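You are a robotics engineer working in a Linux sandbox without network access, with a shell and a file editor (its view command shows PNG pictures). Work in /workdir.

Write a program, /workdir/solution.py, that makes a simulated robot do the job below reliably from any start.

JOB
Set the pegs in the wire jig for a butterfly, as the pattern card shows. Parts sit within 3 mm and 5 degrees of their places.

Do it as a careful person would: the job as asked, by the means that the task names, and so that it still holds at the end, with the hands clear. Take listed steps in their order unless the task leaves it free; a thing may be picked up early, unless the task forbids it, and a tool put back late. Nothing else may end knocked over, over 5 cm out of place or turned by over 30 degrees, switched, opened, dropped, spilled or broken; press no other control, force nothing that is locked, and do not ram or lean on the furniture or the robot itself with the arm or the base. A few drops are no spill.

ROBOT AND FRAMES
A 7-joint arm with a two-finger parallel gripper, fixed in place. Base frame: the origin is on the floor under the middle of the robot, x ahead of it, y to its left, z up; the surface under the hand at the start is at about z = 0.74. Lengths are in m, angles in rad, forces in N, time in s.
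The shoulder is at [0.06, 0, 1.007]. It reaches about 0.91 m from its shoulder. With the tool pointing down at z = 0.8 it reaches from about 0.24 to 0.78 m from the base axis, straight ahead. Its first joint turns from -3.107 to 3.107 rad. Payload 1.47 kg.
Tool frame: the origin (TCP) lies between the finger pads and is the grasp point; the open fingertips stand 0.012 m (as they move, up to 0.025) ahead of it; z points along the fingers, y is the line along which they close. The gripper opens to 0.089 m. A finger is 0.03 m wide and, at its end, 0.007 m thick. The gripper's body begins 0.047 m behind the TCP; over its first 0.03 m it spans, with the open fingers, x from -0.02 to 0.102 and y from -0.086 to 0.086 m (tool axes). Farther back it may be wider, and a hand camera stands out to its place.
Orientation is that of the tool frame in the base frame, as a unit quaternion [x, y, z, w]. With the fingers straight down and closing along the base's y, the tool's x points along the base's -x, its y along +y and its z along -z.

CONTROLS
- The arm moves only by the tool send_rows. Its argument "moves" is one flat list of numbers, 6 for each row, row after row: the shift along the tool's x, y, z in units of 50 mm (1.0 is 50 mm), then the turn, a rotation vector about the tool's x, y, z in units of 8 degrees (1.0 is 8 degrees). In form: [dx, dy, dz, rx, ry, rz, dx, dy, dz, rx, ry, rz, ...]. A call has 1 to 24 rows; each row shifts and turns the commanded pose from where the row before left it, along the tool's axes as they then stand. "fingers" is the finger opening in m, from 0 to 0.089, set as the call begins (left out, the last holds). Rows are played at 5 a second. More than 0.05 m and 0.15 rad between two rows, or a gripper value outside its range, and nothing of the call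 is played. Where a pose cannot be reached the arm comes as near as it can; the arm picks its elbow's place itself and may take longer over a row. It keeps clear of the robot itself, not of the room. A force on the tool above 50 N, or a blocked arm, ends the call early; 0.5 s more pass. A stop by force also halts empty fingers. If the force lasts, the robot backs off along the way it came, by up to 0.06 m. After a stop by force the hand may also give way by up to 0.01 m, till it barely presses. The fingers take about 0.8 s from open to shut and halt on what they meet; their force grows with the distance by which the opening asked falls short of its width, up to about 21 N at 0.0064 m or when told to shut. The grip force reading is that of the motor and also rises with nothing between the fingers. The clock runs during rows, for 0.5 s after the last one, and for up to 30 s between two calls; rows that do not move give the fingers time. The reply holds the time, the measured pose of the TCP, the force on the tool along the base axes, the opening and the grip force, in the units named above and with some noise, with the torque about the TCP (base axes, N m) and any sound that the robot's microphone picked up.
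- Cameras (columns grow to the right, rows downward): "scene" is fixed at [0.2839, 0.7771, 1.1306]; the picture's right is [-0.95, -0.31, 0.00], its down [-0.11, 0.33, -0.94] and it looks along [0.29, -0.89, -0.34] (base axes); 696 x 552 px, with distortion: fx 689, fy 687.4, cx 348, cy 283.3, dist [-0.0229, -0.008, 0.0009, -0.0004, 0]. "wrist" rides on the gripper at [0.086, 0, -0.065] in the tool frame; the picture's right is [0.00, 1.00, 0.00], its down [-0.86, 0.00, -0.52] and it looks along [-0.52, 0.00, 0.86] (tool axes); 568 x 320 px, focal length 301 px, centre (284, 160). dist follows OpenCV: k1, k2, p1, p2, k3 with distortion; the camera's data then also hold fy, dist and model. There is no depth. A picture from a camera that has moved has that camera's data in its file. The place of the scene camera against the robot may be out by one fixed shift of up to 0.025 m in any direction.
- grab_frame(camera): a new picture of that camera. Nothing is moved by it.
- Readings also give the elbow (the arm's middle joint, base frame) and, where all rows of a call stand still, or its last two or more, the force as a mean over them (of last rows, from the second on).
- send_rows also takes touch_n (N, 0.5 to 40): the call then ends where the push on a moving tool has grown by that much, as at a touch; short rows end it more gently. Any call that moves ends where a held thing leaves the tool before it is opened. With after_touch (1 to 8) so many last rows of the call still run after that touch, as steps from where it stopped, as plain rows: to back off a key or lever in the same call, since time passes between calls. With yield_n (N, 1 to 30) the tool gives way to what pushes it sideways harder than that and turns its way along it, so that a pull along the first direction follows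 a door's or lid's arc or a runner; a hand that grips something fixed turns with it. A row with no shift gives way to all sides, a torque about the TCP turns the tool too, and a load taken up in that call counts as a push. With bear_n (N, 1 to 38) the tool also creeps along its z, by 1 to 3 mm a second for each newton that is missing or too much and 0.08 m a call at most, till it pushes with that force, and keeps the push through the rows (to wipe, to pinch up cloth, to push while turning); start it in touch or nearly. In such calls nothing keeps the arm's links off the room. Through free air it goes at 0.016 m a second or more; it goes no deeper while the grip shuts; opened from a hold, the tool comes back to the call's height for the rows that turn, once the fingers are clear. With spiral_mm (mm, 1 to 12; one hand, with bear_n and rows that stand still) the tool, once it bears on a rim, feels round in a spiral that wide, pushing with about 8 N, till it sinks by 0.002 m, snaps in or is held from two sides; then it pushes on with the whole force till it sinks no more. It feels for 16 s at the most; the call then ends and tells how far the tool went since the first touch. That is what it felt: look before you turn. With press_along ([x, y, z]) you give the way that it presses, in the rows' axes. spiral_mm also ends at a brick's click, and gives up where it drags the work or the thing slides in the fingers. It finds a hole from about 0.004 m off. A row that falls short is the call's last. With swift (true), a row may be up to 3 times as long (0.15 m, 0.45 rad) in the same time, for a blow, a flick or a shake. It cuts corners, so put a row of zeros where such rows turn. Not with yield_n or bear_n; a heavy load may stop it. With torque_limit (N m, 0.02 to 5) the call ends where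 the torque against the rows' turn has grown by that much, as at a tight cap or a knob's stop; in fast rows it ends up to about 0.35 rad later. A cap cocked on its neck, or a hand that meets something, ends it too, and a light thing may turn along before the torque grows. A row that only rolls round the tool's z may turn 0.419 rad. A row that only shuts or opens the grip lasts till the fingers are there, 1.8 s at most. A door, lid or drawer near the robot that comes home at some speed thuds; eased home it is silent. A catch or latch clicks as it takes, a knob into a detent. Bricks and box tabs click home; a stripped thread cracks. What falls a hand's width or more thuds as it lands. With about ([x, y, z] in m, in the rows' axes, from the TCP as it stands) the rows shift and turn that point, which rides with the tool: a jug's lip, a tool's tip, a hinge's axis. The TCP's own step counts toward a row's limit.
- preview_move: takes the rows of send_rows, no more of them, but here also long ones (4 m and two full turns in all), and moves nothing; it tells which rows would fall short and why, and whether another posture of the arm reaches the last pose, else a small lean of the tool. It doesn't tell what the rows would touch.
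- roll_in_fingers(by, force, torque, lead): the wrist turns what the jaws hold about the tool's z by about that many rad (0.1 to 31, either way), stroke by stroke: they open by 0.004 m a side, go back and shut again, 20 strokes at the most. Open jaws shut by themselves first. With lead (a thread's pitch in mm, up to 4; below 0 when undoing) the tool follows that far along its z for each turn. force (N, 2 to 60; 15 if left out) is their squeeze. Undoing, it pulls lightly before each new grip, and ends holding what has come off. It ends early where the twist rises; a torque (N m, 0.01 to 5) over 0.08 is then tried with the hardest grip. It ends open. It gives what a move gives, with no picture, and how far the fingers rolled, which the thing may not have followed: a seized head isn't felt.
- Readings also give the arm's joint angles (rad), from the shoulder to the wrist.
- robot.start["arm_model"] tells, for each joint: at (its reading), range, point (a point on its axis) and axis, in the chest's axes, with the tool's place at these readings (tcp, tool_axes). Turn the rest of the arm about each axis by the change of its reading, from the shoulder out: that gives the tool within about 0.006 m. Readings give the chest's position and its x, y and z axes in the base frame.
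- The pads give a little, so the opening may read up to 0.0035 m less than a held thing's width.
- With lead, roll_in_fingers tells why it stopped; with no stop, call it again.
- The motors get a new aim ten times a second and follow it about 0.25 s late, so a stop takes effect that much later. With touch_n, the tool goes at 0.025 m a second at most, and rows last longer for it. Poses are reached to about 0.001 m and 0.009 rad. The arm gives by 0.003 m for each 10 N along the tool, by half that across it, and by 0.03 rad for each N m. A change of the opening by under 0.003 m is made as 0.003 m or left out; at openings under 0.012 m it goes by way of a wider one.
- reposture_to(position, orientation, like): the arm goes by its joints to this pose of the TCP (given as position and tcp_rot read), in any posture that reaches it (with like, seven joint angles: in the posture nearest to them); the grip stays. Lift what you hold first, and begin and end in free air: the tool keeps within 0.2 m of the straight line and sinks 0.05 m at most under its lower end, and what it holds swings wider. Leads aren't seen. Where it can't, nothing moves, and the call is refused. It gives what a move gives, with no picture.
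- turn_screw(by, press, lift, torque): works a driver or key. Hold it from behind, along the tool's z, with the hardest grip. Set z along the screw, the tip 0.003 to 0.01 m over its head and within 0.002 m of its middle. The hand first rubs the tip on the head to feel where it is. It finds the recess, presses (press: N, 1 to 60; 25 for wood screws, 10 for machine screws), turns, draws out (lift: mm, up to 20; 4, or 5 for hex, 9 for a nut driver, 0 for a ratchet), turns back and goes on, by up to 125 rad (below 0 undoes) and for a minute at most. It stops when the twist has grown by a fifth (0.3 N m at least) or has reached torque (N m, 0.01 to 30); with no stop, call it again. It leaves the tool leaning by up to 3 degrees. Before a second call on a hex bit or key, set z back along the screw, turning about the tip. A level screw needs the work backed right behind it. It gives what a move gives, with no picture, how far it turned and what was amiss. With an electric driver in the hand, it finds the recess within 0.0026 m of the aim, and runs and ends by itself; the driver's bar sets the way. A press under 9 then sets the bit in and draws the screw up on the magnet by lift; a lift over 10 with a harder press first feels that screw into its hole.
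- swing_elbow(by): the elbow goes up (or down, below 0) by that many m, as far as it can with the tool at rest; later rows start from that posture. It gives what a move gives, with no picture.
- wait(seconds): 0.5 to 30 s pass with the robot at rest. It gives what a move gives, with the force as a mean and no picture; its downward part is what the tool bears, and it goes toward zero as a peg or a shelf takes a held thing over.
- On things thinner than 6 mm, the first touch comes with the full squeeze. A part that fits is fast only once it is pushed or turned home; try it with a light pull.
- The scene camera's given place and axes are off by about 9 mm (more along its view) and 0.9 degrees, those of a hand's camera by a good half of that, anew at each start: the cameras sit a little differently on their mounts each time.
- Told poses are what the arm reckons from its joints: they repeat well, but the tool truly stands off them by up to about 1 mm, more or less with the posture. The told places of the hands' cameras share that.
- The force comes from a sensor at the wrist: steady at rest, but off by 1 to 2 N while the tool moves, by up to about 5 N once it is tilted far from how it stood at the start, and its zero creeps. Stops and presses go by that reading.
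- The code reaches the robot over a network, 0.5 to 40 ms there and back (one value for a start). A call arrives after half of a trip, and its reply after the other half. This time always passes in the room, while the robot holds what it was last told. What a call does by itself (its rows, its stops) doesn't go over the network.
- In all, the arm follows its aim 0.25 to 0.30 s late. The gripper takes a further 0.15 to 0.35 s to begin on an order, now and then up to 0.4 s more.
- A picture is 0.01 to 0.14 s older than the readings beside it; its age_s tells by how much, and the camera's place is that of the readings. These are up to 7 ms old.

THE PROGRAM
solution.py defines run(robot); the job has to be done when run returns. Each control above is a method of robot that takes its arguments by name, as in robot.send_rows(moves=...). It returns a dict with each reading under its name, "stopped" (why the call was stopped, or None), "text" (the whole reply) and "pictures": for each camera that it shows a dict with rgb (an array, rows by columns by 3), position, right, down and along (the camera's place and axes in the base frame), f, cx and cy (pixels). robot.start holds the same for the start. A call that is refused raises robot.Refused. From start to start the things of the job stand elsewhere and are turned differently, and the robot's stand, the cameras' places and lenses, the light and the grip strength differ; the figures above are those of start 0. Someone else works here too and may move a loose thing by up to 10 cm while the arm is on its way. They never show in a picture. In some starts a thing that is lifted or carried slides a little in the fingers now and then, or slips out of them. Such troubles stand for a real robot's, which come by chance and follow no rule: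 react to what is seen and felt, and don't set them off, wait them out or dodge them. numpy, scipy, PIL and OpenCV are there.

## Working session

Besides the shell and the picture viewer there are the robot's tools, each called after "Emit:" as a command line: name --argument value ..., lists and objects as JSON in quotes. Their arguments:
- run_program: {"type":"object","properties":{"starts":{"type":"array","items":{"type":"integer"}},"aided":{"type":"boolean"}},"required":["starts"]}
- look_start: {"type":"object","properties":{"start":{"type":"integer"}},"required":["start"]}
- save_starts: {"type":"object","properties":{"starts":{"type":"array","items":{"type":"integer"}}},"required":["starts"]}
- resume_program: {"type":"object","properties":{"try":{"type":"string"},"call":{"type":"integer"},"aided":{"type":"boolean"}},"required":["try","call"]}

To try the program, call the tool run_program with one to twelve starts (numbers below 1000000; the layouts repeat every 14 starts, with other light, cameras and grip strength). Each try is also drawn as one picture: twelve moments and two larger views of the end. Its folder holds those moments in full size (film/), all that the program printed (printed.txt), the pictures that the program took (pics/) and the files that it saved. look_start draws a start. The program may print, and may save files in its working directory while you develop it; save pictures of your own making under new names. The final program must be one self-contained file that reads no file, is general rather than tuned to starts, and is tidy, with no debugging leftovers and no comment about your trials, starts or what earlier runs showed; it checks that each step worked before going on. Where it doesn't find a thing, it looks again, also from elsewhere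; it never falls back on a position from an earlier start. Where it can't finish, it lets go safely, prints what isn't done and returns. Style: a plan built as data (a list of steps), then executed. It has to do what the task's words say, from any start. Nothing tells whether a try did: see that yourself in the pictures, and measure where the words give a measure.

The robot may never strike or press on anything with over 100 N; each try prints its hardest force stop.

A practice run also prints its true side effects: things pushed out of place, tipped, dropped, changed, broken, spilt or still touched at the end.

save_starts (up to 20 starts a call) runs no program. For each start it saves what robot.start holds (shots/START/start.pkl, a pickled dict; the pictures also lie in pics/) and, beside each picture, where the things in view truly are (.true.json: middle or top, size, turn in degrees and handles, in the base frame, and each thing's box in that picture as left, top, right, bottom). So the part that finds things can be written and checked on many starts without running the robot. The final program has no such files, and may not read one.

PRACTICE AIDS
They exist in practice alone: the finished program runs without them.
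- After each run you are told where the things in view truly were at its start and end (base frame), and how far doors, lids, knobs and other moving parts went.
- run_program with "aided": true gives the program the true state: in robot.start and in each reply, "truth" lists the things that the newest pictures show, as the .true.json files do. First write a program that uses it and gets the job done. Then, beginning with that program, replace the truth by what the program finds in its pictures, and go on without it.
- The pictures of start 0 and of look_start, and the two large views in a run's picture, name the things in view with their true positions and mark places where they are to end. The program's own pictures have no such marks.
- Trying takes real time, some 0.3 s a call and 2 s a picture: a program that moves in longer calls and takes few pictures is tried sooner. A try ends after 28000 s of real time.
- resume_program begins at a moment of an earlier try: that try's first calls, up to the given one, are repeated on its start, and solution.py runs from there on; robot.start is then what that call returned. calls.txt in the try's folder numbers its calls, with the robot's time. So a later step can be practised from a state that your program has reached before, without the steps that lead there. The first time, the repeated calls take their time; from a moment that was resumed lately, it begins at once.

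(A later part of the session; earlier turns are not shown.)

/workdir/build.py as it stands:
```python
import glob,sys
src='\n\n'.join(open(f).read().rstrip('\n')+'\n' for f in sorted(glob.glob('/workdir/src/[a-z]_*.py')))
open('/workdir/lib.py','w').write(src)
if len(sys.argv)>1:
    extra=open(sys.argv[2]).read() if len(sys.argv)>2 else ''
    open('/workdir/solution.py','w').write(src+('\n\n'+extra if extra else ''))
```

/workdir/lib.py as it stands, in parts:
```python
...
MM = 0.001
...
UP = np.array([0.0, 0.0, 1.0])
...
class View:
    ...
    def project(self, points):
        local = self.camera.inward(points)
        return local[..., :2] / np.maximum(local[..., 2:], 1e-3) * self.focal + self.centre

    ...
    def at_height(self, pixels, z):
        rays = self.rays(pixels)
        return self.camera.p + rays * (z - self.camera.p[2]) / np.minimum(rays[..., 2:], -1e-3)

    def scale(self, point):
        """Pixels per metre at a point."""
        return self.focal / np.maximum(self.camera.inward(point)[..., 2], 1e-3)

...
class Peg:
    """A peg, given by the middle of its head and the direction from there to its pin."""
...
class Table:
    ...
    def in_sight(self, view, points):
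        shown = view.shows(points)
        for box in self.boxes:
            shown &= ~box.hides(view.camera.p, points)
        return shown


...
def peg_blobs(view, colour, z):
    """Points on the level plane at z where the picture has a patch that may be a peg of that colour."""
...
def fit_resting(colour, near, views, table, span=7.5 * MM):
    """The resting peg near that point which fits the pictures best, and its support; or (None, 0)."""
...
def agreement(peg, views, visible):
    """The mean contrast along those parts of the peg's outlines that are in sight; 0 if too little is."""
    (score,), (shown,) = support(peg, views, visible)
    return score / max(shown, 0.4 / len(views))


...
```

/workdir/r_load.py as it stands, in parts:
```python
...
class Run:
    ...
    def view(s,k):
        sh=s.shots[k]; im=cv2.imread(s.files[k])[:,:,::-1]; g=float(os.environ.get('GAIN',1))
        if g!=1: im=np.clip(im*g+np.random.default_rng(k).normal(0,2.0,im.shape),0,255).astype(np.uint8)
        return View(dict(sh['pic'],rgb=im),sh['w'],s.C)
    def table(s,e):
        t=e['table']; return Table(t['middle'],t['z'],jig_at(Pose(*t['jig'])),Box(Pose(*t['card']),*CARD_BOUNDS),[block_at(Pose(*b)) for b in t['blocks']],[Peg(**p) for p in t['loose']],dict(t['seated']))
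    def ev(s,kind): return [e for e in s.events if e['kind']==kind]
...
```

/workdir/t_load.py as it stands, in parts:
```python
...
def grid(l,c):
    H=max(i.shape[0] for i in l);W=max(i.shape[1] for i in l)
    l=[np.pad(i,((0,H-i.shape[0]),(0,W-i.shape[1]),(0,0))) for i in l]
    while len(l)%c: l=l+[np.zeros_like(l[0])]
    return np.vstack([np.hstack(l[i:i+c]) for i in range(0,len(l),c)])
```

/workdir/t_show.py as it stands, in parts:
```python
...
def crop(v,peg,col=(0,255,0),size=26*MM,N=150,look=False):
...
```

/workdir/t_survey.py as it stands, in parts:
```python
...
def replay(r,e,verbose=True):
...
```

```bash
cd /workdir && cat src/e_arm.py src/f_plan.py
```

```text
# ---------------------------------------------------------------- moving

class Arm:
    """The robot's controls, with moves given as poses in the base frame."""

    def __init__(self, robot):
        self.robot = robot
        self.reply = robot.start
        self.kinematics = Kinematics(robot.start)
        self.aim = Pose(self.pose.p, self.kinematics.tool.R)
        self.calibration = Calibration(self.aim.inverse() @ told_camera(robot.start["pictures"]["wrist"]))

    @property
    def pose(self):
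        return Pose(np.array(self.reply["position"], float), Rotation.from_quat(self.reply["tcp_rot"]).as_matrix())

    @property
    def joints(self):
        return np.array(self.reply["joint angles"], float)

    @property
    def opening(self):
        return self.reply["gripper_width"]

    @property
    def force(self):
        return np.array(self.reply["wrist_force"], float)

    def picture(self):
        time.sleep(0.3)
        picture = self.robot.grab_frame(camera="wrist")["pictures"]["wrist"]
        return View(picture, self.opening, self.calibration)

    def rest(self, seconds=0.5):
        self.reply = self.robot.wait(seconds=seconds)

    def fingers(self, opening):
        self.reply = self.robot.send_rows(moves=[0.0] * 18, fingers=float(np.clip(opening, 0, FULL_OPENING)))

    def move(self, goal, step=0.03, **options):
        """Go along a straight line. Returns why the arm stopped on the way, or None."""
        start = self.aim
        shift, spin = goal.p - start.p, turn_vector(start.R.T @ goal.R)
        count = int(max(1, np.ceil(np.linalg.norm(shift) / step), np.ceil(np.linalg.norm(spin) / 0.12)))
        rows = [np.r_[shift @ start.R @ turn(spin * i / count) / 0.05, spin / (8 * DEG)] / count for i in range(count)]
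        for first in range(0, count, 24):
            self.reply = self.robot.send_rows(moves=np.ravel(rows[first:first + 24]).tolist(), **options)
            if self.reply["stopped"]:
                self.aim = self.pose
                if "on the row's line" in self.reply["stopped"] and np.linalg.norm(spin) < 0.01:
                    self.aim = Pose(start.p + unit(shift) * np.dot(self.pose.p - start.p, unit(shift)), goal.R)
                return self.reply["stopped"]
        self.aim = goal
        return None

    def swing(self, goal, joints, splits=4):
        """Go by the joints through free air; a swing that is refused is tried in two halves."""
        try:
            self.reply = self.robot.reposture_to(position=goal.p.tolist(), like=joints.tolist(),
                                                 orientation=Rotation.from_matrix(goal.R).as_quat().tolist())
        except self.robot.Refused:
            if not splits:
                return self.move(goal)
            halfway = self.kinematics.path(self.joints, joints, 1)[0], (self.joints + joints) / 2
            return self.swing(*halfway, splits - 1) or self.swing(goal, joints, splits - 1)
        self.aim = self.pose if self.reply["stopped"] else goal
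        return self.reply["stopped"]

    def press(self, rows, **options):
        """Press gently straight down for so many rows."""
        self.reply = self.robot.send_rows(moves=[0.0] * 6 * rows, bear_n=4, press_along=(-self.aim.R[2]).tolist(), **options)
        self.aim = Pose(self.pose.p, self.aim.R)
# ---------------------------------------------------------------- planning grips and ways

CRUISE = 60 * MM
GRIP_PLAY = 10 * MM
PLACING_WEIGHT = 2


def stacked(poses, points):
    """The tool's points in the base frame, for each of the poses."""
    return np.array([pose.outward(points) for pose in poses])


def body_points(opening, held):
    return hand_corners(opening) if held is None else np.vstack([hand_corners(opening), held.surface()])


def clearance(poses, opening, table, boxes, pegs=()):
    """For each pose of the tool, how far the hand stays from the boxes, the pegs and the sides of the work area."""
    corners = stacked(poses, hand_corners(opening))
    room = WORK_WIDTH - np.abs(corners[..., 1] - table.middle[1]).max(axis=1)
    for box in boxes:
        room = np.minimum(room, box.distance(corners).min(axis=1))
    points = np.vstack([box.outline() for box in boxes] + [peg.surface() for peg in pegs] + [np.zeros((1, 3))])
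    local = np.array([pose.inward(points) for pose in poses])
    for low, high in finger_boxes(opening) + BODY_BOXES:
        near = np.nonzero(((local > np.array(low) - 0.03) & (local < np.array(high) + 0.03)).all(axis=2))
        np.minimum.at(room, near[0], box_distance(local[near], low, high))
    return room


def aloft(pose, opening, held, table):
    """The pose lifted till the hand and what it holds are above everything on the table."""
    return pose.shifted(UP * max(0, table.z + CRUISE - pose.outward(body_points(opening, held))[:, 2].min()))


def in_free_air(poses, opening, held, table, slack=10 * MM):
    """For each pose, whether the hand and what it holds are above the things on the table and clear of the card."""
    points, card = stacked(poses, body_points(opening, held)), [table.card] if table.card else []
    free = (points[..., 2].min(axis=1) > table.z + CRUISE - slack) & (clearance(poses, opening, table, card) > 20 * MM - slack)
    return free & (table.card.distance(points).min(axis=1) > 20 * MM - slack) if card else free


def next_stop(kinematics, start, goal, opening, held, table):
    """The goal, or a stop on the way to it, that the joints reach through free air. All are (pose, joints).

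    A stop is the posture halfway, with the shoulder raised and the elbow bent or stretched as far as is needed.
    """
    changes = np.array([(0, -shoulder, 0, elbow, 0, 0, 0) for shoulder in np.arange(0, 0.7, 0.05) for elbow in (0, 0.15, -0.15, 0.3, 0.5)])
    changes = changes[np.argsort(np.linalg.norm(changes, axis=1))]
    for _ in range(8):
        if in_free_air(kinematics.path(start[1], goal[1], 13), opening, held, table).all():
            return goal
        postures = (start[1] + goal[1]) / 2 + changes
        poses = kinematics.poses(postures)
        usable = in_free_air(poses, opening, held, table, -15 * MM) & kinematics.within_limits(postures)
        if not usable.any():
            break
        goal = poses[usable.argmax()], postures[usable.argmax()]
    raise Trouble("there is no free way for the arm")


def tool_pose(peg, held, like):
    """The tool's pose, turned as little as may be from those axes, at which the held peg is where this peg is."""
    axis = like @ held.axis
    R = turn(unit(np.cross(axis, peg.axis)) * angle_between(axis, peg.axis)) @ like
    return Pose(peg.middle - R @ held.middle, R)


def tool_poses(peg, held):
    """Such poses all round the peg's axis, as far as the fingers point more down than sideways."""
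    first = np.c_[(*across(peg.axis), peg.axis)] @ np.c_[(*across(held.axis), held.axis)].T
    return [Pose(peg.middle - R @ held.middle, R) for R in turn(np.outer(np.arange(0, 360, 15) * DEG, peg.axis)) @ first
            if R[2, 2] < -np.cos(62 * DEG) and abs(R[2, 1]) < np.sin(35 * DEG)]


def drawn_back(pose):
    """The pose from which the open fingers slide down past a peg to this one."""
    closing = pose.R[:, 1]
    return pose.shifted(25 * MM * unit(UP - closing[2] * closing))


def grip_width(held):
    """The opening of the fingers on a peg that is given in the tool's frame."""
    return np.ptp(held.surface()[:, 1])


def by_its_sides(held):
    return abs(held.axis[1]) < 0.1


def side_grips(colour, slant):
    """Ways to hold a peg by the sides of its head, with its pin at that angle to the fingers, as (cost, held peg)."""
    tip, axis = fingertip(2 * HEAD_RADIUS[colour]), np.array([np.sin(slant), 0, np.cos(slant)])
    middles = np.array([(x * MM, 0, tip - back * MM) for x in range(-12, 13, 2) for back in range(-4, 11)])
    line = middles[:, None] + axis * np.linspace(-0.5, 0.5, 41)[:, None] * HEAD_LENGTH
    between = (np.abs(line[..., 0]) < 14 * MM) & (line[..., 2] < tip - 0.3 * MM)
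    length = between.mean(axis=1) * HEAD_LENGTH
    depth = np.where(between, np.minimum(tip - line[..., 2], 15 * MM - np.abs(line[..., 0])), 0).max(axis=1)
    cost = (np.maximum(13 * MM - length, 0) / (5 * MM)) ** 2 + (np.maximum(6 * MM - depth, 0) / (3 * MM)) ** 2
    cost += 0.4 * np.abs(middles[:, 0]) / (12 * MM)
    return [(cost[i], Peg(colour, middles[i], axis)) for i in np.flatnonzero((length > 6.5 * MM) & (depth > 3 * MM))]


def end_grips(colour, direction):
    """Ways to hold a peg between its ends, with its pin in that direction, for one that lies too near a wall."""
    peg = Peg(colour, np.zeros(3), heading(direction))
    x, y, _ = peg.surface().T
    z = fingertip(np.ptp(y)) - min(peg.radius - 1.2 * MM, 7 * MM)
    return [(3 + 3 * abs(peg.axis[0]) + abs(shift) / (12 * MM), replace(peg, middle=np.array([shift, -(y.max() + y.min()) / 2, z])))
            for shift in np.arange(-16, 17, 4) * MM
            if (between := np.abs(x + shift) < 14 * MM).any() and np.ptp(y[between]) > np.ptp(y) - MM]


def fitting_grips(peg, goal, table):
    """A choice of grips that keep the fingers off the flat tops under the peg and under its goal, the best first."""
    families = [side_grips(peg.colour, slant) for slant in np.arange(-180, 180, 15) * DEG]
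    families += [end_grips(peg.colour, (way + skew) * DEG) for way in (90, -90) for skew in range(-60, 61, 15)]
    choice = []
    for options in filter(None, families):
        middles, corners = np.array([held.middle for _, held in options]), hand_corners(grip_width(options[0][1]))
        gaps, leans = [], 0
        for place, weight in ((peg, 1), (goal, PLACING_WEIGHT)):
            poses = tool_poses(place, options[0][1])
            if poses:
                R = min(poses, key=lambda pose: pose.R[2, 2]).R
                gaps.append(place.middle[2] + (corners @ R[2]).min() - middles @ R[2] - table.height(place.middle))
                leans += weight * lean_cost(R)
        if len(gaps) == 2:
            gap = np.min(gaps, axis=0)
            costs = np.array([cost for cost, _ in options]) + 0.5 * np.maximum(1 - gap / (2.5 * MM), 0) ** 2
            kept = []
            for i in np.argsort(costs):
                if gap[i] > 0.8 * MM and all(np.linalg.norm(middles[i] - middles[k]) > 3.5 * MM for k in kept):
                    kept.append(i)
            choice += [(costs[i] + leans, costs[i], options[i][1]) for i in kept[:7]]
    return sorted(choice, key=lambda grip: grip[0])


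def lean_cost(R):
    return (np.arccos(np.clip(-R[2, 2], -1, 1)) / (45 * DEG)) ** 2 + 2 * R[2, 1] ** 2


def rate_poses(kinematics, place, held, opening, table, others):
    """The usable tool poses for a held peg at that place, with their joint angles and their costs."""
    poses = tool_poses(place, held)
    poses = [pose for pose in poses if pose.outward(hand_corners(opening))[:, 2].min() > table.z + 0.5 * MM]
    if not poses:
        return [], np.zeros((0, 7)), np.zeros(0)
    room = np.minimum(clearance(poses, opening, table, table.boxes, others), 0.02)
    lifted = [aloft(drawn_back(pose), opening, held, table) for pose in poses]
    usable = (room > 1.5 * MM) & in_free_air(lifted, FULL_OPENING, held, table, 5 * MM)
    joints = np.zeros((len(poses), 7))
    if usable.any():
        low, low_reached = kinematics.solve(poses + lifted)
        joints, high = np.split(low, 2)
        usable &= low_reached.reshape(2, -1).all(axis=0) & (np.abs(joints - high).max(axis=1) < 0.6)
    costs = np.array([lean_cost(pose.R) for pose in poses]) + 1.5 * np.maximum(1 - room / (7 * MM), 0) ** 2 + 0.2 * (1 - room / 0.02)
    costs += [3 * sum(np.linalg.norm(pose.p - other.p) < 0.015 and np.trace(pose.R.T @ other.R) > 2.85 for other in table.failed)
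              for pose in poses]
    return [pose for pose, fine in zip(poses, usable) if fine], joints[usable], costs[usable]


@dataclass
class Carry:
    """How one peg gets from where it is to its goal with a single grip."""
    cost: float
    goal: Peg
    held: Peg
    opening: float
    pick: Pose
    place: Pose


def plan_carry(kinematics, peg, goal, table, limit=np.inf):
    """The cheapest carry of a peg to that goal, if there is one that costs less than the limit."""
    others, best = table.without([peg]).pegs, None
    if any(other.gap(goal) < MM for other in others):
        return None
    for least, grip_cost, held in fitting_grips(peg, goal, table):
        if least > limit - 0.45:
            break
        for play in (GRIP_PLAY, GRIP_PLAY / 2):
            opening = grip_width(held) + play
            picks, pick_joints, pick_costs = rate_poses(kinematics, peg, held, opening, table, others)
            if picks:
                break
        else:
            continue
        places, place_joints, place_costs = rate_poses(kinematics, goal, held, grip_width(held) + GRIP_PLAY, table, others)
        costs = pick_costs[:, None] + PLACING_WEIGHT * place_costs + 0.1 * np.abs(pick_joints[:, None] - place_joints).max(axis=2)
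        costs += grip_cost + (play < GRIP_PLAY)
        if costs.size and costs.min() < limit:
            i, k = np.unravel_index(costs.argmin(), costs.shape)
            limit, best = costs.min(), Carry(costs.min(), goal, held, opening, picks[i], places[k])
    return best


def free_spots(table, near):
    """Points on the bare table in front of the things, those with the most room and nearest to a point first."""
    spots = np.array([(table.middle[0] - back, table.middle[1] + y, table.z)
                      for back in (0.17, 0.21) for y in np.arange(-0.28, 0.29, 0.07)])
    room = np.min([thing.distance(spots) for thing in table.boxes + table.pegs], axis=0)
    costs = np.maximum(0.07 - room, 0) * 20 + np.linalg.norm(spots - near, axis=1) + [0.2 * table.failures(spot) for spot in spots]
    return spots[np.argsort(costs)]


def standing_at(spot, colour):
    return Peg(colour, spot + UP * (PIN_LENGTH + HEAD_LENGTH / 2), -UP)


def lying_at(spots, colour):
    """A peg laid on each of the spots in two ways that let a leaning hand take it from behind."""
    return [Peg(colour, spot + UP * HEAD_RADIUS[colour], heading(np.arctan2(spot[1], spot[0]) + side * DEG))
            for spot in spots for side in (45, -45)]


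def plan_step(kinematics, peg, seat, table):
    """The next carry for a peg: into its hole if one grip does that well, else to a spot where it is easier to take."""
    seat = replace(seat, middle=seat.middle + 2 * MM * UP)
    best = plan_carry(kinematics, peg, seat, table)
    if best and best.cost < 4:
        return best
    spots, limit = free_spots(table, peg.middle)[:3], best.cost - 3 if best else np.inf
    standing, rest = standing_at(spots[0], peg.colour), table.without([peg])
    if not plan_carry(kinematics, standing, seat, rest):
        return best
    for goal in [standing] + lying_at(spots, peg.colour):
        first = plan_carry(kinematics, peg, goal, table, limit)
        second = first and plan_carry(kinematics, goal, seat, rest, limit + 3 - first.cost)
        if second:
            limit, best = first.cost + second.cost - 4, first
        elif first and not best and goal is not standing and plan_carry(kinematics, goal, standing, rest):
            limit, best = first.cost + 5, first
    return best


def plan_clearing(kinematics, peg, seat, table):
    """A neighbour that keeps a peg from its hole, and the carry that takes it out of the way; or None."""
    def gap(other):
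        return min(peg.gap(other), other.gap(seat)) if other in table.loose else peg.gap(other)
    near = sorted((other for other in table.pegs if other is not peg and gap(other) < 0.04), key=gap)
    if near and plan_step(kinematics, peg, seat, table.without(near)):
        for other in near:
            spots = free_spots(table, other.middle)[:1]
            for goal in [standing_at(spots[0], other.colour)] + lying_at(spots, other.colour):
                if carry := plan_carry(kinematics, other, goal, table):
                    return other, carry
    return None
```

```bash
cd /workdir && cat src/g_job.py; cat x_dev.py ed.py lg.sh t_survey.py r_load.py
```

```text
# ---------------------------------------------------------------- the job

VIEW_YAWS, VIEW_LEANS = (angles.ravel() * DEG for angles in np.meshgrid(np.arange(-180, 180, 15), np.arange(-60, 41, 10)))

# Views as (x, y, z of the target from the jig's middle, distance, heading in degrees, degrees from straight down).
SEARCH_VIEWS = [(0, 0, 0, 0.42, -15, 30), (0, 0.15, 0, 0.42, -15, 30), (0, -0.15, 0, 0.42, -15, 30),
                (0.08, 0.05, 0, 0.40, 15, 40), (-0.12, 0, 0, 0.36, -15, 20)]
CARD_VIEWS = [(0.22, y, z, distance, -15, 66) for distance, z in ((0.47, 0.11), (0.55, 0.14)) for y in (0.04, 0.14, -0.08)]
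CALIBRATION_VIEWS = [(0, 0, 0, 0.26, -15, 30), (0, 0, 0, 0.19, -15, 55), (0, 0, 0, 0.20, -90, 20), (0, 0, 0, 0.17, -135, 30),
                     (0, 0, 0, 0.21, 180, -15), (0, 0, 0, 0.20, 180, 10), (0, 0, 0, 0.21, 90, 30), (0, 0, 0, 0.17, 30, 30)]
JIG_VIEWS = [(0, 0, 0, 0.27, 180, 0), (-0.03, 0, 0, 0.25, -15, 30), (0, 0, 0, 0.24, 90, 30), (0, 0, 0, 0.24, -90, 30)]
BLOCK_VIEWS = [(x, side * y, 0, distance, yaw * (side if abs(yaw) == 90 else 1), pitch) for side in (1, -1)
               for x, y, distance, yaw, pitch in ((0, 0.26, 0.28, -15, 30), (0, 0.23, 0.26, 90, 25), (0, 0.27, 0.28, 180, 0),
                                                  (0.03, 0.26, 0.25, 180, 25), (0, 0.31, 0.26, -90, 25))]
WIDER_VIEWS = [(x, y, 0, 0.28, yaw, pitch) for x in (-0.17, 0.13) for y in (-0.38, -0.14, 0.14, 0.38)
               for yaw, pitch in ((180, 0), (-90 * np.sign(y), 25))]


MOST_ROUNDS = 16
SEATED_DEPTH = 6.5 * MM
LONGEST_SLIDE = 9 * MM


@dataclass
class Step:
    """Set this peg in this hole."""
    peg: Peg
    hole: str


class Job:
    def __init__(self, robot):
        self.arm = Arm(robot)
        self.table = Table(middle=np.array([0.60, 0.03, TABLE_Z + JIG_SIZE[2]]))
        self.pattern = {}
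        self.held = None
        self.calibrated = False

    # ------------------------------------------------------------ getting about

    def rise(self):
        self.arm.move(aloft(self.arm.aim, self.arm.opening, self.held, self.table))

    def travel(self, pose):
        """Go through free air to a pose in free air."""
        arm = self.arm
        if not in_free_air([arm.aim], arm.opening, self.held, self.table, 4 * MM)[0]:
            self.rise()
        goal = pose, arm.kinematics.solve([pose])[0][0]
        for _ in range(10):
            stop = next_stop(arm.kinematics, (arm.aim, arm.joints), goal, arm.opening, self.held, self.table)
            if stopped := arm.swing(*stop):
                raise Trouble(f"the arm was stopped on its way ({stopped})")
            if stop is goal:
                return
        raise Trouble("the arm didn't get where it should")

    def look(self, target, distance, cost):
        """A picture of the target from that far. cost(rays, yaws) rates the ways of looking at it."""
        mount = self.arm.calibration.mount
        axes = np.array([tool_axes(yaw, lean) for yaw, lean in zip(VIEW_YAWS, VIEW_LEANS)])
        rays = axes @ mount.R @ unit(np.array([0, -0.12, 1]))
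        order = np.argsort(cost(rays, VIEW_YAWS))
        for some in np.array_split(order, 6):
            poses = [aloft(Pose(target - distance * rays[i] - axes[i] @ mount.p, axes[i]), self.arm.opening, self.held, self.table)
                     for i in some]
            usable = self.arm.kinematics.solve(poses)[1] & in_free_air(poses, self.arm.opening, self.held, self.table, 1 * MM)
            if usable.any():
                self.travel(poses[usable.argmax()])
                return self.arm.picture()
        raise Trouble("the camera can't be brought to look there")

    def look_from(self, origin, x, y, z, distance, yaw, pitch):
        wanted = heading(yaw * DEG) * np.sin(pitch * DEG) - UP * np.cos(pitch * DEG)
        return self.look(origin + [x, y, z], distance,
                         lambda rays, yaws: np.linalg.norm(rays - wanted, axis=1) + 0.12 * np.abs(wrap(yaws - yaw * DEG)))

    # ------------------------------------------------------------ finding things

    def search_jig(self, stretch):
        """Look for the jig from high up. Returns the picture that shows it."""
        for spec in SEARCH_VIEWS:
            view = self.look_from(self.table.middle, *spec)
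            pose = find_jig(view, self.table.z + JIG_SIZE[2], stretch)
            if pose:
                self.table.jig = jig_at(fit_holes(view, pose, GRID * PITCH, HOLE_RADIUS)[0])
                return view
        raise Trouble("the jig wasn't found")

    def search_card(self):
        """Find the card and read it. Returns the picture that shows it."""
        for spec in CARD_VIEWS:
            view = self.look_from(self.table.middle, *spec)
            reading = read_card(view, self.table.middle + [0.24, 0, 0.11])
            if reading and reading[1]:
                self.table.card, self.pattern = reading
                return view
        raise Trouble("the pattern card couldn't be read")

    def get_bearings(self):
        """Find the jig and the card, and calibrate the camera on the jig's holes."""
        table, calibration = self.table, self.arm.calibration
        self.arm.fingers(FULL_OPENING)
        self.search_jig(0.15)
        table.middle = table.jig.pose.p.copy()
        card_view, card_camera = (view := self.search_card()), view.camera
        sightings = []
        for spec in CALIBRATION_VIEWS:
            view = self.look_from(table.jig.pose.p, *spec)
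            pose = find_jig(view, table.jig.pose.p[2], 0.15, table.jig.pose)
            if pose:
                pose, agreeing = fit_holes(view, pose, GRID * PITCH, HOLE_RADIUS, free_tilt=True)
                if agreeing >= 15 and (not sightings or same_plate(pose, table.jig.pose, 0.02)):
                    sightings.append((view, pose))
                    calibration.correction, pose, _ = solve_hand_eye(sightings, pose)
                    table.jig = jig_at(pose)
        if len(sightings) < 5:
            raise Trouble("the camera couldn't be calibrated on the jig")
        calibration.cast = colour_cast([view for view, _ in sightings], table.jig.pose)
        table.z, table.middle = table.jig.pose.p[2] - JIG_SIZE[2], table.jig.pose.p.copy()
        table.card.pose = card_view.told @ calibration.correction @ card_camera.inverse() @ table.card.pose
        self.calibrated = True

    def track_jig(self, view):
        """Follow the jig in a picture. Returns whether it was there."""
        table = self.table
        pose, agreeing = fit_holes(view, table.jig.pose, GRID * PITCH, HOLE_RADIUS, free_tilt=True)
        if agreeing < 8 or not same_plate(pose, table.jig.pose, 4 * MM):
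            return False
        table.jig = jig_at(level_pose(*pose.p, pose.yaw))
        return True

    def check_jig(self):
        """Find the jig and see which pegs of the pattern stand in it. Returns the pictures."""
        table = self.table
        view = self.look_from(table.jig.pose.p, *JIG_VIEWS[0])
        pose = find_jig(view, table.z + JIG_SIZE[2], 0.02, table.jig.pose)
        if pose:
            table.jig = jig_at(pose)
        else:
            view = self.search_jig(0.02)
        views = [self.look_from(table.jig.pose.p, *spec) for spec in JIG_VIEWS[1:]] + [view]
        if not any(self.track_jig(view) for view in views):
            raise Trouble("the jig has moved")
        table.seated = {hole: colour for hole, colour in self.pattern.items() if is_seated(table.seat(hole, colour), views, table)}
        return views

    def survey(self, offset):
        """Look over the table, aiming off by that much, till all the pegs that the pattern needs are accounted for."""
        table = self.table
        self.arm.fingers(FULL_OPENING)
        table.loose, views = [], self.check_jig()
        for specs in (BLOCK_VIEWS, WIDER_VIEWS):
            sure = [peg.colour for peg in table.loose if not table.failures(peg.middle)] + list(table.seated.values())
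            if not Counter(self.pattern.values()) - Counter(sure):
                return
            views += [self.look_from(table.middle + offset, *spec) for spec in specs]
            table.blocks = find_blocks(views, table)
            table.loose += find_pegs(views, table, table.pegs)

    def inspect(self, peg):
        """Look closely at a loose peg from two sides, and put right what is known of it."""
        table, views = self.table, []

        def cost(rays, yaws):
            eyes = peg.middle - 0.15 * rays
            hidden = np.array([max(box.hides(eye, peg.surface()).mean() for box in table.boxes) for eye in eyes])
            apart = [np.linalg.norm(rays - unit(peg.middle - view.camera.p), axis=1) for view in views]
            return (3 * hidden + np.abs(rays[:, 2] + np.cos(36 * DEG)) * 3 + 0.05 * np.abs(wrap(yaws - self.arm.aim.yaw - np.pi))
                    + sum(3 * np.maximum(0.85 - gap, 0) for gap in apart))
        for _ in range(2):
            views.append(self.look(peg.middle, 0.15, cost))
        seen, score = fit_resting(peg.colour, peg.middle, views, table)
        if score < 0.8:
            wider = fit_resting(peg.colour, peg.middle, views, table, 24 * MM)
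            if wider[1] > score + 0.05 and not any(wider[0].overlaps(other) for other in table.pegs if other is not peg):
                seen, score = wider
        if score < 0.42:
            table.failed.append(level_pose(*peg.middle, 0))
            raise Trouble(f"a {peg.colour} peg isn't where it was")
        peg.middle, peg.axis = seen.middle, seen.axis

    # ------------------------------------------------------------ handling pegs

    def check_hold(self):
        """Make sure that the fingers stand as wide as the peg that they took; one held by its ends may turn in them."""
        widest = grip_width(self.held)
        narrowest = widest if by_its_sides(self.held) else min(2 * self.held.radius, HEAD_LENGTH)
        if not narrowest - 3 * MM < self.arm.opening < widest + 2 * MM:
            raise Trouble(f"the {self.held.colour} peg isn't rightly between the fingers")

    def pick(self, peg, carry):
        arm, table = self.arm, self.table
        self.travel(aloft(drawn_back(carry.pick), FULL_OPENING, None, table))
        view = arm.picture()
        seen = fit_outline(peg, [view], table.in_sight, np.eye(6, 3) * [1.5 * MM, 1.5 * MM, 0.4 * MM])
        if table.in_sight(view, peg.head_points()).mean() > 0.5 and agreement(seen, [view], table.in_sight) < 0.3:
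            raise Trouble(f"the {peg.colour} peg has moved")
        goal = carry.pick.shifted(seen.middle - peg.middle)
        arm.fingers(carry.opening)
        if arm.move(drawn_back(goal), touch_n=4) or arm.move(goal, touch_n=2.5):
            if arm.pose.p[2] > goal.p[2] + 2.5 * MM:
                raise Trouble(f"the fingers met something on the way to the {peg.colour} peg")
            arm.move(arm.aim.shifted(0.7 * MM * UP))
        arm.fingers(0)
        x, _, z = arm.pose.inward(seen.middle)
        self.held = replace(carry.held, middle=np.array([x, carry.held.middle[1], z]))
        try:
            self.check_hold()
        except Trouble:
            self.let_go(carry.opening)
            raise
        table.forget(peg)
        self.rise()
        self.check_hold()

    def let_go(self, opening=None):
        self.held = None
        self.arm.fingers(opening or self.arm.opening + GRIP_PLAY)
        self.arm.move(drawn_back(self.arm.aim))
        self.rise()
        self.arm.fingers(FULL_OPENING)

    def hover(self, goal, carry):
        """Carry the peg to above its goal and see how it sits in the fingers. Returns the picture from there."""
        self.travel(aloft(tool_pose(goal, self.held, carry.place.R), self.arm.opening, self.held, self.table))
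        view = self.arm.picture()
        self.check_hold()
        if by_its_sides(self.held):
            self.held = fit_held(self.held, view)
        return view

    def lower(self, goal, carry, depth):
        """Bring the peg down till it touches, slowly from where it may first meet a top that far over its goal."""
        arm, table = self.arm, self.table
        pose = tool_pose(goal, self.held, carry.place.R)
        if arm.move(aloft(pose, arm.opening, self.held, table)):
            raise Trouble(f"the arm was stopped with the {goal.colour} peg")
        if not arm.move(pose.shifted((depth + LONGEST_SLIDE) * UP), touch_n=3):
            arm.move(pose.shifted(-3 * MM * UP), step=2 * MM, touch_n=2.5)
        self.check_hold()
        if arm.pose.p[2] > pose.p[2] + depth + LONGEST_SLIDE:
            raise Trouble(f"something is in the way of the {goal.colour} peg")

    def held_height(self):
        """The height of the held peg's lowest point."""
        return self.held.carried(self.arm.pose).surface()[:, 2].min()

    def set_down(self, peg, carry):
        """Put the held peg on the bare table."""
        self.hover(carry.goal, carry)
        self.lower(carry.goal, carry, 0)
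        placed = self.held.carried(self.arm.pose)
        peg.middle, peg.axis = placed.middle, placed.axis
        self.table.loose.append(peg)
        self.let_go()

    def pin_depth(self):
        self.check_hold()
        return self.table.jig.pose.p[2] - self.held_height()

    def aim_at(self, hole, carry):
        """Hover over a hole, and make sure of the jig's place."""
        table = self.table
        if not self.track_jig(self.hover(table.seat(hole, self.held.colour), carry)):
            above = self.arm.aim
            if not any(self.track_jig(self.look_from(table.jig.pose.p, *spec)) for spec in JIG_VIEWS[:2]):
                raise Trouble("the jig has moved")
            self.travel(above)

    def insert(self, hole, carry):
        """Lower the pin into the hole; if it lands on the rim, press, and then feel round for the hole.

        A peg can slide along the pads. An early touch tells how far down it has gone, and further tries aim aside.
        """
        arm, table, colour = self.arm, self.table, self.held.colour
        for aside in (0, 3 * MM, -3 * MM):
            self.aim_at(hole, carry)
            seat = table.seat(hole, colour)
            self.lower(replace(seat, middle=seat.middle + aside * unit(np.cross(carry.place.R[:, 1], UP))), carry, PIN_LENGTH)
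            if self.pin_depth() < -1.5 * MM:
                self.held = replace(self.held, middle=self.held.middle - self.pin_depth() * self.held.axis)
            if self.pin_depth() < SEATED_DEPTH and not aside:
                arm.press(12)
            if self.pin_depth() < SEATED_DEPTH:
                arm.press(2, spiral_mm=5 if aside else 4)
            if self.pin_depth() >= SEATED_DEPTH:
                break
        else:
            raise Trouble(f"the {colour} peg didn't go into {hole}")
        self.let_go()
        view = arm.picture()
        self.track_jig(view)
        if not is_seated(table.seat(hole, colour), [view], table):
            raise Trouble(f"the {colour} peg isn't seen to stand in {hole}")
        table.seated[hole] = colour

    def put_aside(self):
        """Free the hand and lift it clear: what it holds goes down on the bare table."""
        arm, table = self.arm, self.table
        arm.rest()
        if self.held is None or arm.opening < PIN_RADIUS:
            self.held = None
            arm.move(drawn_back(arm.aim))
            return self.rise()
        for _ in range(3):
            self.rise()
            poses = [arm.aim.shifted((spot - arm.aim.outward(self.held.middle)) * [1, 1, 0]) for spot in free_spots(table, arm.aim.p)]
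            drop = (table.z - arm.aim.outward(body_points(arm.opening, self.held))[:, 2].min()) * UP
            low = [pose.shifted(drop) for pose in poses]
            usable = arm.kinematics.solve(low)[1] & (clearance(low, arm.opening + GRIP_PLAY, table, table.boxes, table.pegs) > 3 * MM)
            if usable.any():
                self.travel(poses[usable.argmax()])
            arm.move(arm.aim.shifted(drop - 10 * MM * UP), touch_n=2.5)
            if self.held_height() < table.z + LONGEST_SLIDE:
                break
            table.failed.append(arm.pose)
        self.let_go()

    # ------------------------------------------------------------ the plan

    def make_plan(self):
        """A step for each empty hole that there is a peg for, from the middle of the jig outward.

        Pegs that are in the way on the jig come first, then standing ones, and last those that have given trouble.
        """
        table, plan = self.table, []
        holes = sorted(set(self.pattern) - set(table.seated), key=lambda hole: (np.hypot(*GRID[HOLE_NAMES.index(hole)]), hole))
        for peg in sorted(table.loose, key=lambda peg: (table.failures(peg.middle), table.jig.distance(peg.middle) > 0.03, peg.tilt)):
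            own = [hole for hole in holes if self.pattern[hole] == peg.colour]
            if own:
                plan.append(Step(peg, own[0]))
                holes.remove(own[0])
        return plan

    def carry_out(self, peg, carry, hole=None):
        """Take a peg and put it in that hole, or else on the table. A pose counts as failed till it has worked."""
        failed = self.table.failed
        failed.append(carry.pick)
        self.pick(peg, carry)
        failed[-1] = carry.place
        if hole:
            self.insert(hole, carry)
        else:
            self.set_down(peg, carry)
        failed.pop()

    def do(self, step):
        """Bring a peg into its hole, by way of the bare table if one grip can't do it."""
        table, peg = self.table, step.peg
        for _ in range(7):
            self.inspect(peg)
            task = self.arm.kinematics, peg, table.seat(step.hole, peg.colour), table
            if carry := plan_step(*task):
                if table.height(carry.goal.middle) > table.z:
                    return self.carry_out(peg, carry, step.hole)
                self.carry_out(peg, carry)
            elif clearing := plan_clearing(*task):
                self.carry_out(*clearing)
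            else:
                break
        table.failed.append(level_pose(*peg.middle, 0))
        raise Trouble(f"there is no way to bring the {peg.colour} peg to {step.hole}")


def run(robot):
    job = Job(robot)
    for number in range(MOST_ROUNDS):
        try:
            if not job.calibrated:
                job.get_bearings()
            job.survey(min(0.015 * number, 0.06) * heading(2.4 * number))
            if job.table.seated == job.pattern:
                print("All pegs stand in the jig as the card shows.")
                return
            for step in job.make_plan():
                job.do(step)
        except (Trouble, robot.Refused) as trouble:
            print(f"Starting over: {trouble}.")
            try:
                job.put_aside()
            except (Trouble, robot.Refused) as trouble:
                print(f"The hand isn't free: {trouble}.")
    print("Not done:", [hole for hole in job.pattern if hole not in job.table.seated])
# ---- development instrumentation
import pickle,traceback
np.set_printoptions(suppress=True,linewidth=200,precision=1)
LOG=open('log.txt','w'); DEV=dict(shots=[],truth=[],t0=time.time(),job=None,events=[])
def log(*a):
    j=DEV['job']; print('%4.0f %4.0f #%d'%(time.time()-DEV['t0'],j.arm.reply['time'] if j else 0,len(DEV['shots'])-1),*a,file=LOG,flush=True)
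def tru(peg):
    c=peg.middle+5*MM*peg.axis; T=[t for t in DEV['truth'] if t['name']==peg.colour+' jig peg']
    if not T: return ''
    t=min(T,key=lambda t:np.linalg.norm(c-t['centre'])); return 'err %s tilt %.0f/%d'%((c-t['centre'])*1000,peg.tilt/DEG,t['tilt'])
def ps(p): return '%s %s t%.0f'%(p.colour,(p.middle*1000).round(),p.tilt/DEG)
def hs(h): return 'x%.1f y%.1f z%.1f g%.1f'%(*(h.middle*1000),np.arctan2(h.axis[0],h.axis[2])/DEG)
def _picture(self):
    time.sleep(0.3); r=self.robot.grab_frame(camera='wrist'); p=r['pictures']['wrist']; DEV['truth']=r.get('truth',[])
    DEV['shots'].append(dict(pic=dict(p,rgb=None),w=self.opening,q=self.joints,truth=DEV['truth'],held=DEV['job'].held and vars(DEV['job'].held).copy(),who=[f.name for f in traceback.extract_stack()[-6:-1]]))
    v=View(p,self.opening,self.calibration); v.index=len(DEV['shots'])-1; return v
Arm.picture=_picture
def wrapf(owner,name,after):
    f=getattr(owner,name) if owner else globals()[name]
    def g(*a,**k):
        r=f(*a,**k); after(r,*a); return r
    if owner: setattr(owner,name,g)
    else: globals()[name]=g
def _init(r,self,robot): DEV['job']=self
wrapf(Job,'__init__',_init)
def plain(t): return dict(middle=t.middle,z=t.z,jig=(t.jig.pose.p,t.jig.pose.R),card=(t.card.pose.p,t.card.pose.R),blocks=[(b.pose.p,b.pose.R) for b in t.blocks],loose=[vars(p).copy() for p in t.loose],seated=dict(t.seated))
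def event(kind,**k): DEV['events'].append(dict(kind=kind,shot=len(DEV['shots'])-1,table=plain(DEV['job'].table),**k))
def _bear(r,j):
    c=j.arm.calibration; T=[t for t in DEV['truth'] if t['name']=='wire jig']
    log('cal',c.correction.p*1000,turn_vector(c.correction.R)/DEG,'cast',c.cast*100,'jig',j.table.jig.pose.p*1000,T and T[0]['centre'])
wrapf(Job,'get_bearings',_bear)
def _survey(r,j,o): event('survey'); log('survey seated',len(j.table.seated),'blocks',len(j.table.blocks),'loose',len(j.table.loose),' '.join('%s%d'%(p.colour[:3],p.tilt/DEG) for p in j.table.loose))
wrapf(Job,'survey',_survey)
_inspect=Job.inspect
def inspect(j,r):
    p=copy.copy(r); _inspect(j,r); event('inspect',peg=vars(p).copy()); log('inspect',ps(r),'moved',(r.middle-p.middle)*1000,tru(r),'s%.2f'%DEV.get('score',0))
Job.inspect=inspect
wrapf(None,'plan_clearing',lambda c,*a: log('  CLEARING',c and ps(c[0])))
wrapf(None,'plan_step',lambda c,*a: log('  plan',c and 'c%.1f %s -> %s lean %.0f>%.0f'%(c.cost,hs(c.held),ps(c.goal),np.arccos(min(1,-c.pick.R[2,2]))/DEG,np.arccos(min(1,-c.place.R[2,2]))/DEG)))
wrapf(Job,'pick',lambda r,j,*a: log('  picked',hs(j.held),'w',j.arm.opening))
def _fh(r,h,v): event('held',held=vars(h).copy()); log('  held',hs(r),'s%.2f'%agreement(r,[v.seen_from(v.tool)],beside_fingers),tru(r.carried(v.tool)),'| before',tru(h.carried(v.tool)))
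wrapf(None,'fit_held',_fh)
def _low(r,j,g,*a): log('  lowered',(j.held.carried(j.arm.pose).tip-g.tip)*1000,j.arm.force,bool(j.arm.reply['stopped']))
wrapf(Job,'lower',_low)
_press=Arm.press
def press(a,n,**k):
    p=a.pose.p; _press(a,n,**k); log('  SPIRAL' if k else '  press',(a.pose.p-p)*1000,str(a.reply['stopped'])[:50])
Arm.press=press
wrapf(None,'fit_resting',lambda r,*a: DEV.__setitem__('score',r[1]))
_mv=Arm.move
def move(a,g,*r,**k):
    s=_mv(a,g,*r,**k)
    if s and 'touch_n' not in k: log('  STOPPED',s[:110])
    return s
Arm.move=move
_path=Kinematics.path
def path(k,a,b,n):
    if n==1: DEV['refused']=DEV.get('refused',0)+1
    return _path(k,a,b,n)
Kinematics.path=path
wrapf(Job,'insert',lambda r,j,h,c: log('  done',h,tru(j.table.seat(h,j.pattern[h]))))
def _ti(self,m): Exception.__init__(self,m); log('TROUBLE',m); DEV['job'].table.card and event('trouble',text=m)
Trouble.__init__=_ti
_run=run
def run(robot):
    try: _run(robot)
    finally:
        j=DEV['job']; c=j.arm.calibration; log('end',len(j.table.seated),'refused',DEV.get('refused',0))
        pickle.dump(dict(shots=DEV['shots'],events=DEV['events'],mount=(c.mount.p,c.mount.R),corr=(c.correction.p,c.correction.R),cast=c.cast,start={k:v for k,v in robot.start.items() if k!='pictures'}),open('data.pkl','wb'))
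def sub(f,a,b,n=1):
    s=open(f).read(); assert s.count(a)>=1,(f,a); assert n==0 or s.count(a)==n,(f,a,s.count(a)); open(f,'w').write(s.replace(a,b))
def cut(f,a,b,new):
    s=open(f).read(); i=s.index(a); k=s.index(b,i) if b else len(s); open(f,'w').write(s[:i]+new+s[k:])
A,B,C,D,E,F,G=['/workdir/src/'+n+'.py' for n in 'a_base b_view c_things d_find e_arm f_plan g_job'.split()]; X='/workdir/x_dev.py'
#!/bin/bash
# short digest of runs: lg.sh 012
for d in runs/$1*; do echo "== $d  spirals $(grep -c SPIRAL $d/log.txt) presses $(grep -c ' press' $d/log.txt) picks $(grep -c picked $d/log.txt)"; grep -E "cal|survey|TROUBLE|STOPPED| end |None$" $d/log.txt | grep -v " press" | cut -c1-${2:-150}; done
from r_load import *
def replay(r,e,verbose=True):
    ks=[e['shot']]
    while 'survey' in r.shots[ks[0]-1]['who'] or 'check_jig' in r.shots[ks[0]-1]['who']:
        if any(o['shot']==ks[0]-1 for o in r.ev('survey')): break
        ks.insert(0,ks[0]-1)
    views=[r.view(k) for k in ks]; tb=r.table(e); tb.loose=[]
    truth={}
    for k in ks:
        for t in r.shots[k]['truth']:
            if 'jig peg' in t['name']: truth[(t['name'].split()[0],tuple(np.round(t['centre'],2)))]=t
    pat={h:c for h,c in PAT.items()}
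    tb.seated={h:c for h,c in pat.items() if is_seated(tb.seat(h,c),views[:4],tb)}
    for n in (14,30):
        if len(views)>=n or n==14:
            tb.blocks=find_blocks(views[:n],tb) if len(views)>4 else tb.blocks; tb.loose+=find_pegs(views[:n],tb,tb.pegs)
    out=[]; used=set()
    for p in tb.pegs:
        c=p.middle+5*MM*p.axis; k=min(truth,key=lambda k:np.linalg.norm(c-truth[k]['centre'])+(k[0]!=p.colour)); d=np.linalg.norm(c-truth[k]['centre'])*1000
        if d<15: used|={q for q in truth if np.linalg.norm(np.subtract(truth[q]['centre'],truth[k]['centre']))<.003}
        if d>3.5: out.append('%s %s %s t%d/%d d%.0f'%('GHOST' if d>15 else 'off',p.colour,(p.middle*1000).round(),p.tilt/DEG,truth[k]['tilt'],d))
    out+=['MISS %s %s t%d'%(k[0],np.round(t['centre'],3),t['tilt']) for k,t in truth.items() if k not in used]
    print(os.path.basename(r.dir),ks[0],len(ks),'seated',len(tb.seated),len(e['table']['seated']),'loose',len(tb.loose),len(e['table']['loose']),'blocks',len(tb.blocks),out,flush=True)
    return views,tb,ks
PAT={'E1': 'red', 'C2': 'blue', 'G2': 'blue', 'A3': 'red', 'J3': 'red', 'D4': 'black', 'F4': 'black', 'B5': 'yellow', 'E5': 'red', 'H5': 'yellow', 'A7': 'black', 'D7': 'black', 'F7': 'black', 'J7': 'black'}
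if __name__=='__main__':
    for a in sys.argv[1:]:
        a,_,sel=a.partition(':')
        for d in sorted(glob.glob('runs/'+a+'*')):
            r=Run(os.path.basename(d)); E=r.ev('survey')
            for e in ([E[int(i)] for i in sel.split(',')] if sel else E): replay(r,e)
from t_load import *
from t_show import crop
class Run:
    def __init__(s,name):
        s.dir=glob.glob(f'runs/{name}')[0]; s.d=pickle.load(open(s.dir+'/data.pkl','rb')); s.files=sorted(glob.glob(s.dir+'/pics/*_wrist.png'),key=lambda f:int(os.path.basename(f).split('_')[0]))[1:]
        s.C=Calibration(Pose(*s.d['mount']),Pose(*s.d['corr']),s.d['cast']); s.events=s.d['events']; s.shots=s.d['shots']
        assert len(s.files)==len(s.shots),(len(s.files),len(s.shots))
    def view(s,k):
        sh=s.shots[k]; im=cv2.imread(s.files[k])[:,:,::-1]; g=float(os.environ.get('GAIN',1))
        if g!=1: im=np.clip(im*g+np.random.default_rng(k).normal(0,2.0,im.shape),0,255).astype(np.uint8)
        return View(dict(sh['pic'],rgb=im),sh['w'],s.C)
    def table(s,e):
        t=e['table']; return Table(t['middle'],t['z'],jig_at(Pose(*t['jig'])),Box(Pose(*t['card']),*CARD_BOUNDS),[block_at(Pose(*b)) for b in t['blocks']],[Peg(**p) for p in t['loose']],dict(t['seated']))
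    def ev(s,kind): return [e for e in s.events if e['kind']==kind]
    def true(s,k,peg):
        c=peg.middle+5*MM*peg.axis; T=[t for t in s.shots[k]['truth'] if t['name']==peg.colour+' jig peg']
        return min(T,key=lambda t:np.linalg.norm(c-t['centre'])) if T else None
    def sheet(s,ks,cols=3,scale=.7,out='v/a.png'):
        ims=[]
        for k in ks:
            im=cv2.resize(cv2.imread(s.files[k]),None,fx=scale,fy=scale,interpolation=cv2.INTER_AREA); cv2.putText(im,str(k),(2,14),0,.5,(0,0,255),1); ims.append(im)
        cv2.imwrite(out,grid(ims,cols))
```

```bash
cd /workdir && nproc && python3 build.py && cat t_load.py t_show.py && cat > t_y.py <<'EOF'
from t_survey import *
r=Run('022_start34'); e=r.ev('survey')[1]
views,tb,ks=replay(r,e)
truth=[t for k in ks for t in r.shots[k]['truth'] if t['name']=='yellow jig peg']
cs={tuple(np.round(t['centre'],3)) for t in truth}
print(cs)
for c in cs:
    c=np.array(c); print('peg',c)
    ims=[]
    for v,k in zip(views,ks):
        if tb.in_sight(v,c+5*MM*UP):
            b=peg_blobs(v,'yellow',tb.z+.017)
            bb=v.at_height(v.project(b),c[2]+.005) if len(b) else b
            d=np.linalg.norm((bb-c)[:,:2],axis=1).min()*1000 if len(b) else -1
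            print(k,'nb',len(b),'d %.0f'%d,'scale %.0f'%v.scale(c))
EOF
python3 t_y.py
```

```text
2
import pickle,glob,os,sys
os.system('python3 /workdir/build.py')
from lib import *
import lib
np.set_printoptions(suppress=True,linewidth=200,precision=2)
DIRS=['runs/005_start0']+[f'runs/006_start{i}' for i in range(1,13)]
def load(i,cal=True,only=None):
    d=pickle.load(open(DIRS[i]+'/data.pkl','rb')); d['mount']=Pose(*d['mount'])
    c=nudge(np.zeros(6))
    if cal: c=nudge(pickle.load(open('cal.pkl','rb'))[i][:6])
    C=Calibration(d['mount'],c,np.array([.025,0,-.025])); d['C']=C
    d['views']=[View(s['pic'],s['w'],C) if only is None or s['tag'] in only else None for s in d['shots']]
    d['J']=level_pose(*pickle.load(open('cal.pkl','rb'))[i][6:])
    d['tags']=[s['tag'] for s in d['shots']]
    d['jig']=[t for t in d['things'] if t['name']=='wire jig'][0]
    return d
def bgr(v,s=1): return cv2.resize(np.clip(v.rgb[:,:,::-1],0,255).astype(np.uint8),None,fx=s,fy=s,interpolation=cv2.INTER_CUBIC)
def dots(im,px,s=1,col=(0,255,0),r=1):
    for u in np.reshape(px,(-1,2)):
        if np.abs(u).max()<5000: cv2.circle(im,tuple(np.rint(((u+.5)*s-.5)*16).astype(int)),r*16,col,-1,shift=4)
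def grid(l,c):
    H=max(i.shape[0] for i in l);W=max(i.shape[1] for i in l)
    l=[np.pad(i,((0,H-i.shape[0]),(0,W-i.shape[1]),(0,0))) for i in l]
    while len(l)%c: l=l+[np.zeros_like(l[0])]
    return np.vstack([np.hstack(l[i:i+c]) for i in range(0,len(l),c)])
from t_load import *
def crop(v,peg,col=(0,255,0),size=26*MM,N=150,look=False):
    c=v.project(peg.middle); s=N/(2*size*v.scale(peg.middle))
    M=np.array([[s,0,N/2-s*c[0]],[0,s,N/2-s*c[1]]])
    src=bgr(v)
    if look:
        L=v.looks[peg.colour]
        if peg.colour=='black': L=(L-sample(L,c[None])[0])/1.5+0.8
        src=np.repeat((np.clip(L,0,1)*255).astype(np.uint8)[...,None],3,2)
    im=cv2.warpAffine(src,M,(N,N),flags=cv2.INTER_CUBIC)
    for u in list(v.project(peg.outline(v,30)[0]))+[v.project(peg.tip)]:
        cv2.circle(im,tuple(np.rint((M@np.r_[u,1])*16).astype(int)),12,col,-1,shift=4)
    return im
if __name__=='__main__':
  rows=[]
  for i,col,c in [(2,'blue',[0.615,-0.174]),(4,'blue',[0.664,-0.23]),(4,'red',[0.658,0.336]),(8,'black',[0.764,0.22]),(10,'yellow',[0.616,0.39]),(10,'blue',[.661,-.018]),(6,'black',[.80175,.12044])]:
    d=load(i,True,('card','side','block'))
    tb=Table(z=d['J'].p[2]-.016,jig=jig_at(d['J'])); tb.card=read_card(d['views'][1],d['J'].p+[.22,0,.11])[0]
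    vs=[v for v in d['views'][2:] if v]; tb.blocks=find_blocks(vs,tb)
    p,s=fit_resting(col,np.r_[c,.756],vs,tb); print(i,s,p.middle*1000,p.tilt/DEG)
    vs=[v for v in vs if v.shows(np.r_[c,.756])][:5]
    r=[crop(v,p) for v in vs]+[crop(v,p,look=True) for v in vs]
    rows+=r+[r[0]*0]*(10-len(r))
  cv2.imwrite('v/a.png',grid(rows,10))
022_start34 80 30 seated 10 10 loose 3 3 blocks 2 ['MISS yellow [0.67 0.24 0.76] t0']
{(np.float64(0.666), np.float64(0.24), np.float64(0.763)), (np.float64(0.68), np.float64(0.046), np.float64(0.761))}
peg [0.67 0.24 0.76]
82 nb 1 d 205 scale 742
84 nb 1 d 16 scale 1052
85 nb 1 d 7 scale 1147
86 nb 1 d 198 scale 1120
87 nb 2 d 1 scale 1206
88 nb 1 d 14 scale 1061
106 nb 3 d 15 scale 1030
107 nb 4 d 16 scale 1172
109 nb 1 d 4 scale 989
peg [0.68 0.05 0.76]
80 nb 2 d 2 scale 1159
81 nb 1 d 12 scale 1130
82 nb 1 d 8 scale 1074
83 nb 1 d 3 scale 1554
84 nb 1 d 202 scale 913
86 nb 1 d 6 scale 1120
87 nb 2 d 4 scale 1234
88 nb 1 d 207 scale 782
99 nb 2 d 6 scale 945
104 nb 1 d 7 scale 1034
106 nb 3 d 1 scale 1031
107 nb 4 d 1 scale 1023
```

```bash
cd /workdir && cat > t_y2.py <<'EOF'
from t_survey import *
r=Run('022_start34'); e=r.ev('survey')[1]
tb=r.table(e)
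p=Peg('yellow',np.array([.666,.24,.768]),-UP)
ks=[82,84,85,86,87,88,106,107,109]
vs=[r.view(k) for k in ks]
rows=[crop(v,p,size=45*MM,N=170) for v in vs]
def lk(v,L):
    c=v.project(p.middle); N=170; s=N/(2*45*MM*v.scale(p.middle)); M=np.array([[s,0,N/2-s*c[0]],[0,s,N/2-s*c[1]]])
    return cv2.warpAffine(np.repeat((np.clip(L,0,1)*255).astype(np.uint8)[...,None],3,2),M,(N,N))
rows+=[lk(v,v.looks['yellow']/1.8) for v in vs]+[lk(v,v.glare) for v in vs]
cv2.imwrite('v/a.png',grid(rows,9))
w=sorted(vs,key=lambda v:-v.scale(p.middle))
for near in ([0,0,0],[.008,0,0],[0,.01,0]):
    q,s=fit_resting('yellow',p.middle+near,w[:6],tb,13*MM); print(q,s)
for v in vs: print(agreement(p,[v],tb.in_sight))
EOF
python3 t_y2.py
```

```text
Peg(colour='yellow', middle=array([0.67, 0.24, 0.77]), axis=array([ 0.01,  0.  , -1.  ])) 0.9467473671986507
Peg(colour='yellow', middle=array([0.67, 0.24, 0.77]), axis=array([ 0.01,  0.  , -1.  ])) 0.9388948025611732
Peg(colour='yellow', middle=array([0.67, 0.24, 0.77]), axis=array([ 0.01,  0.  , -1.  ])) 0.9595617250754284
0.8433647632598877
0.9869784712791443
0.9886330366134644
0.871457862854004
0.8719641520426823
0.8720979531606039
0.779377281665802
0.8583144300124225
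0.8130853970845541
```

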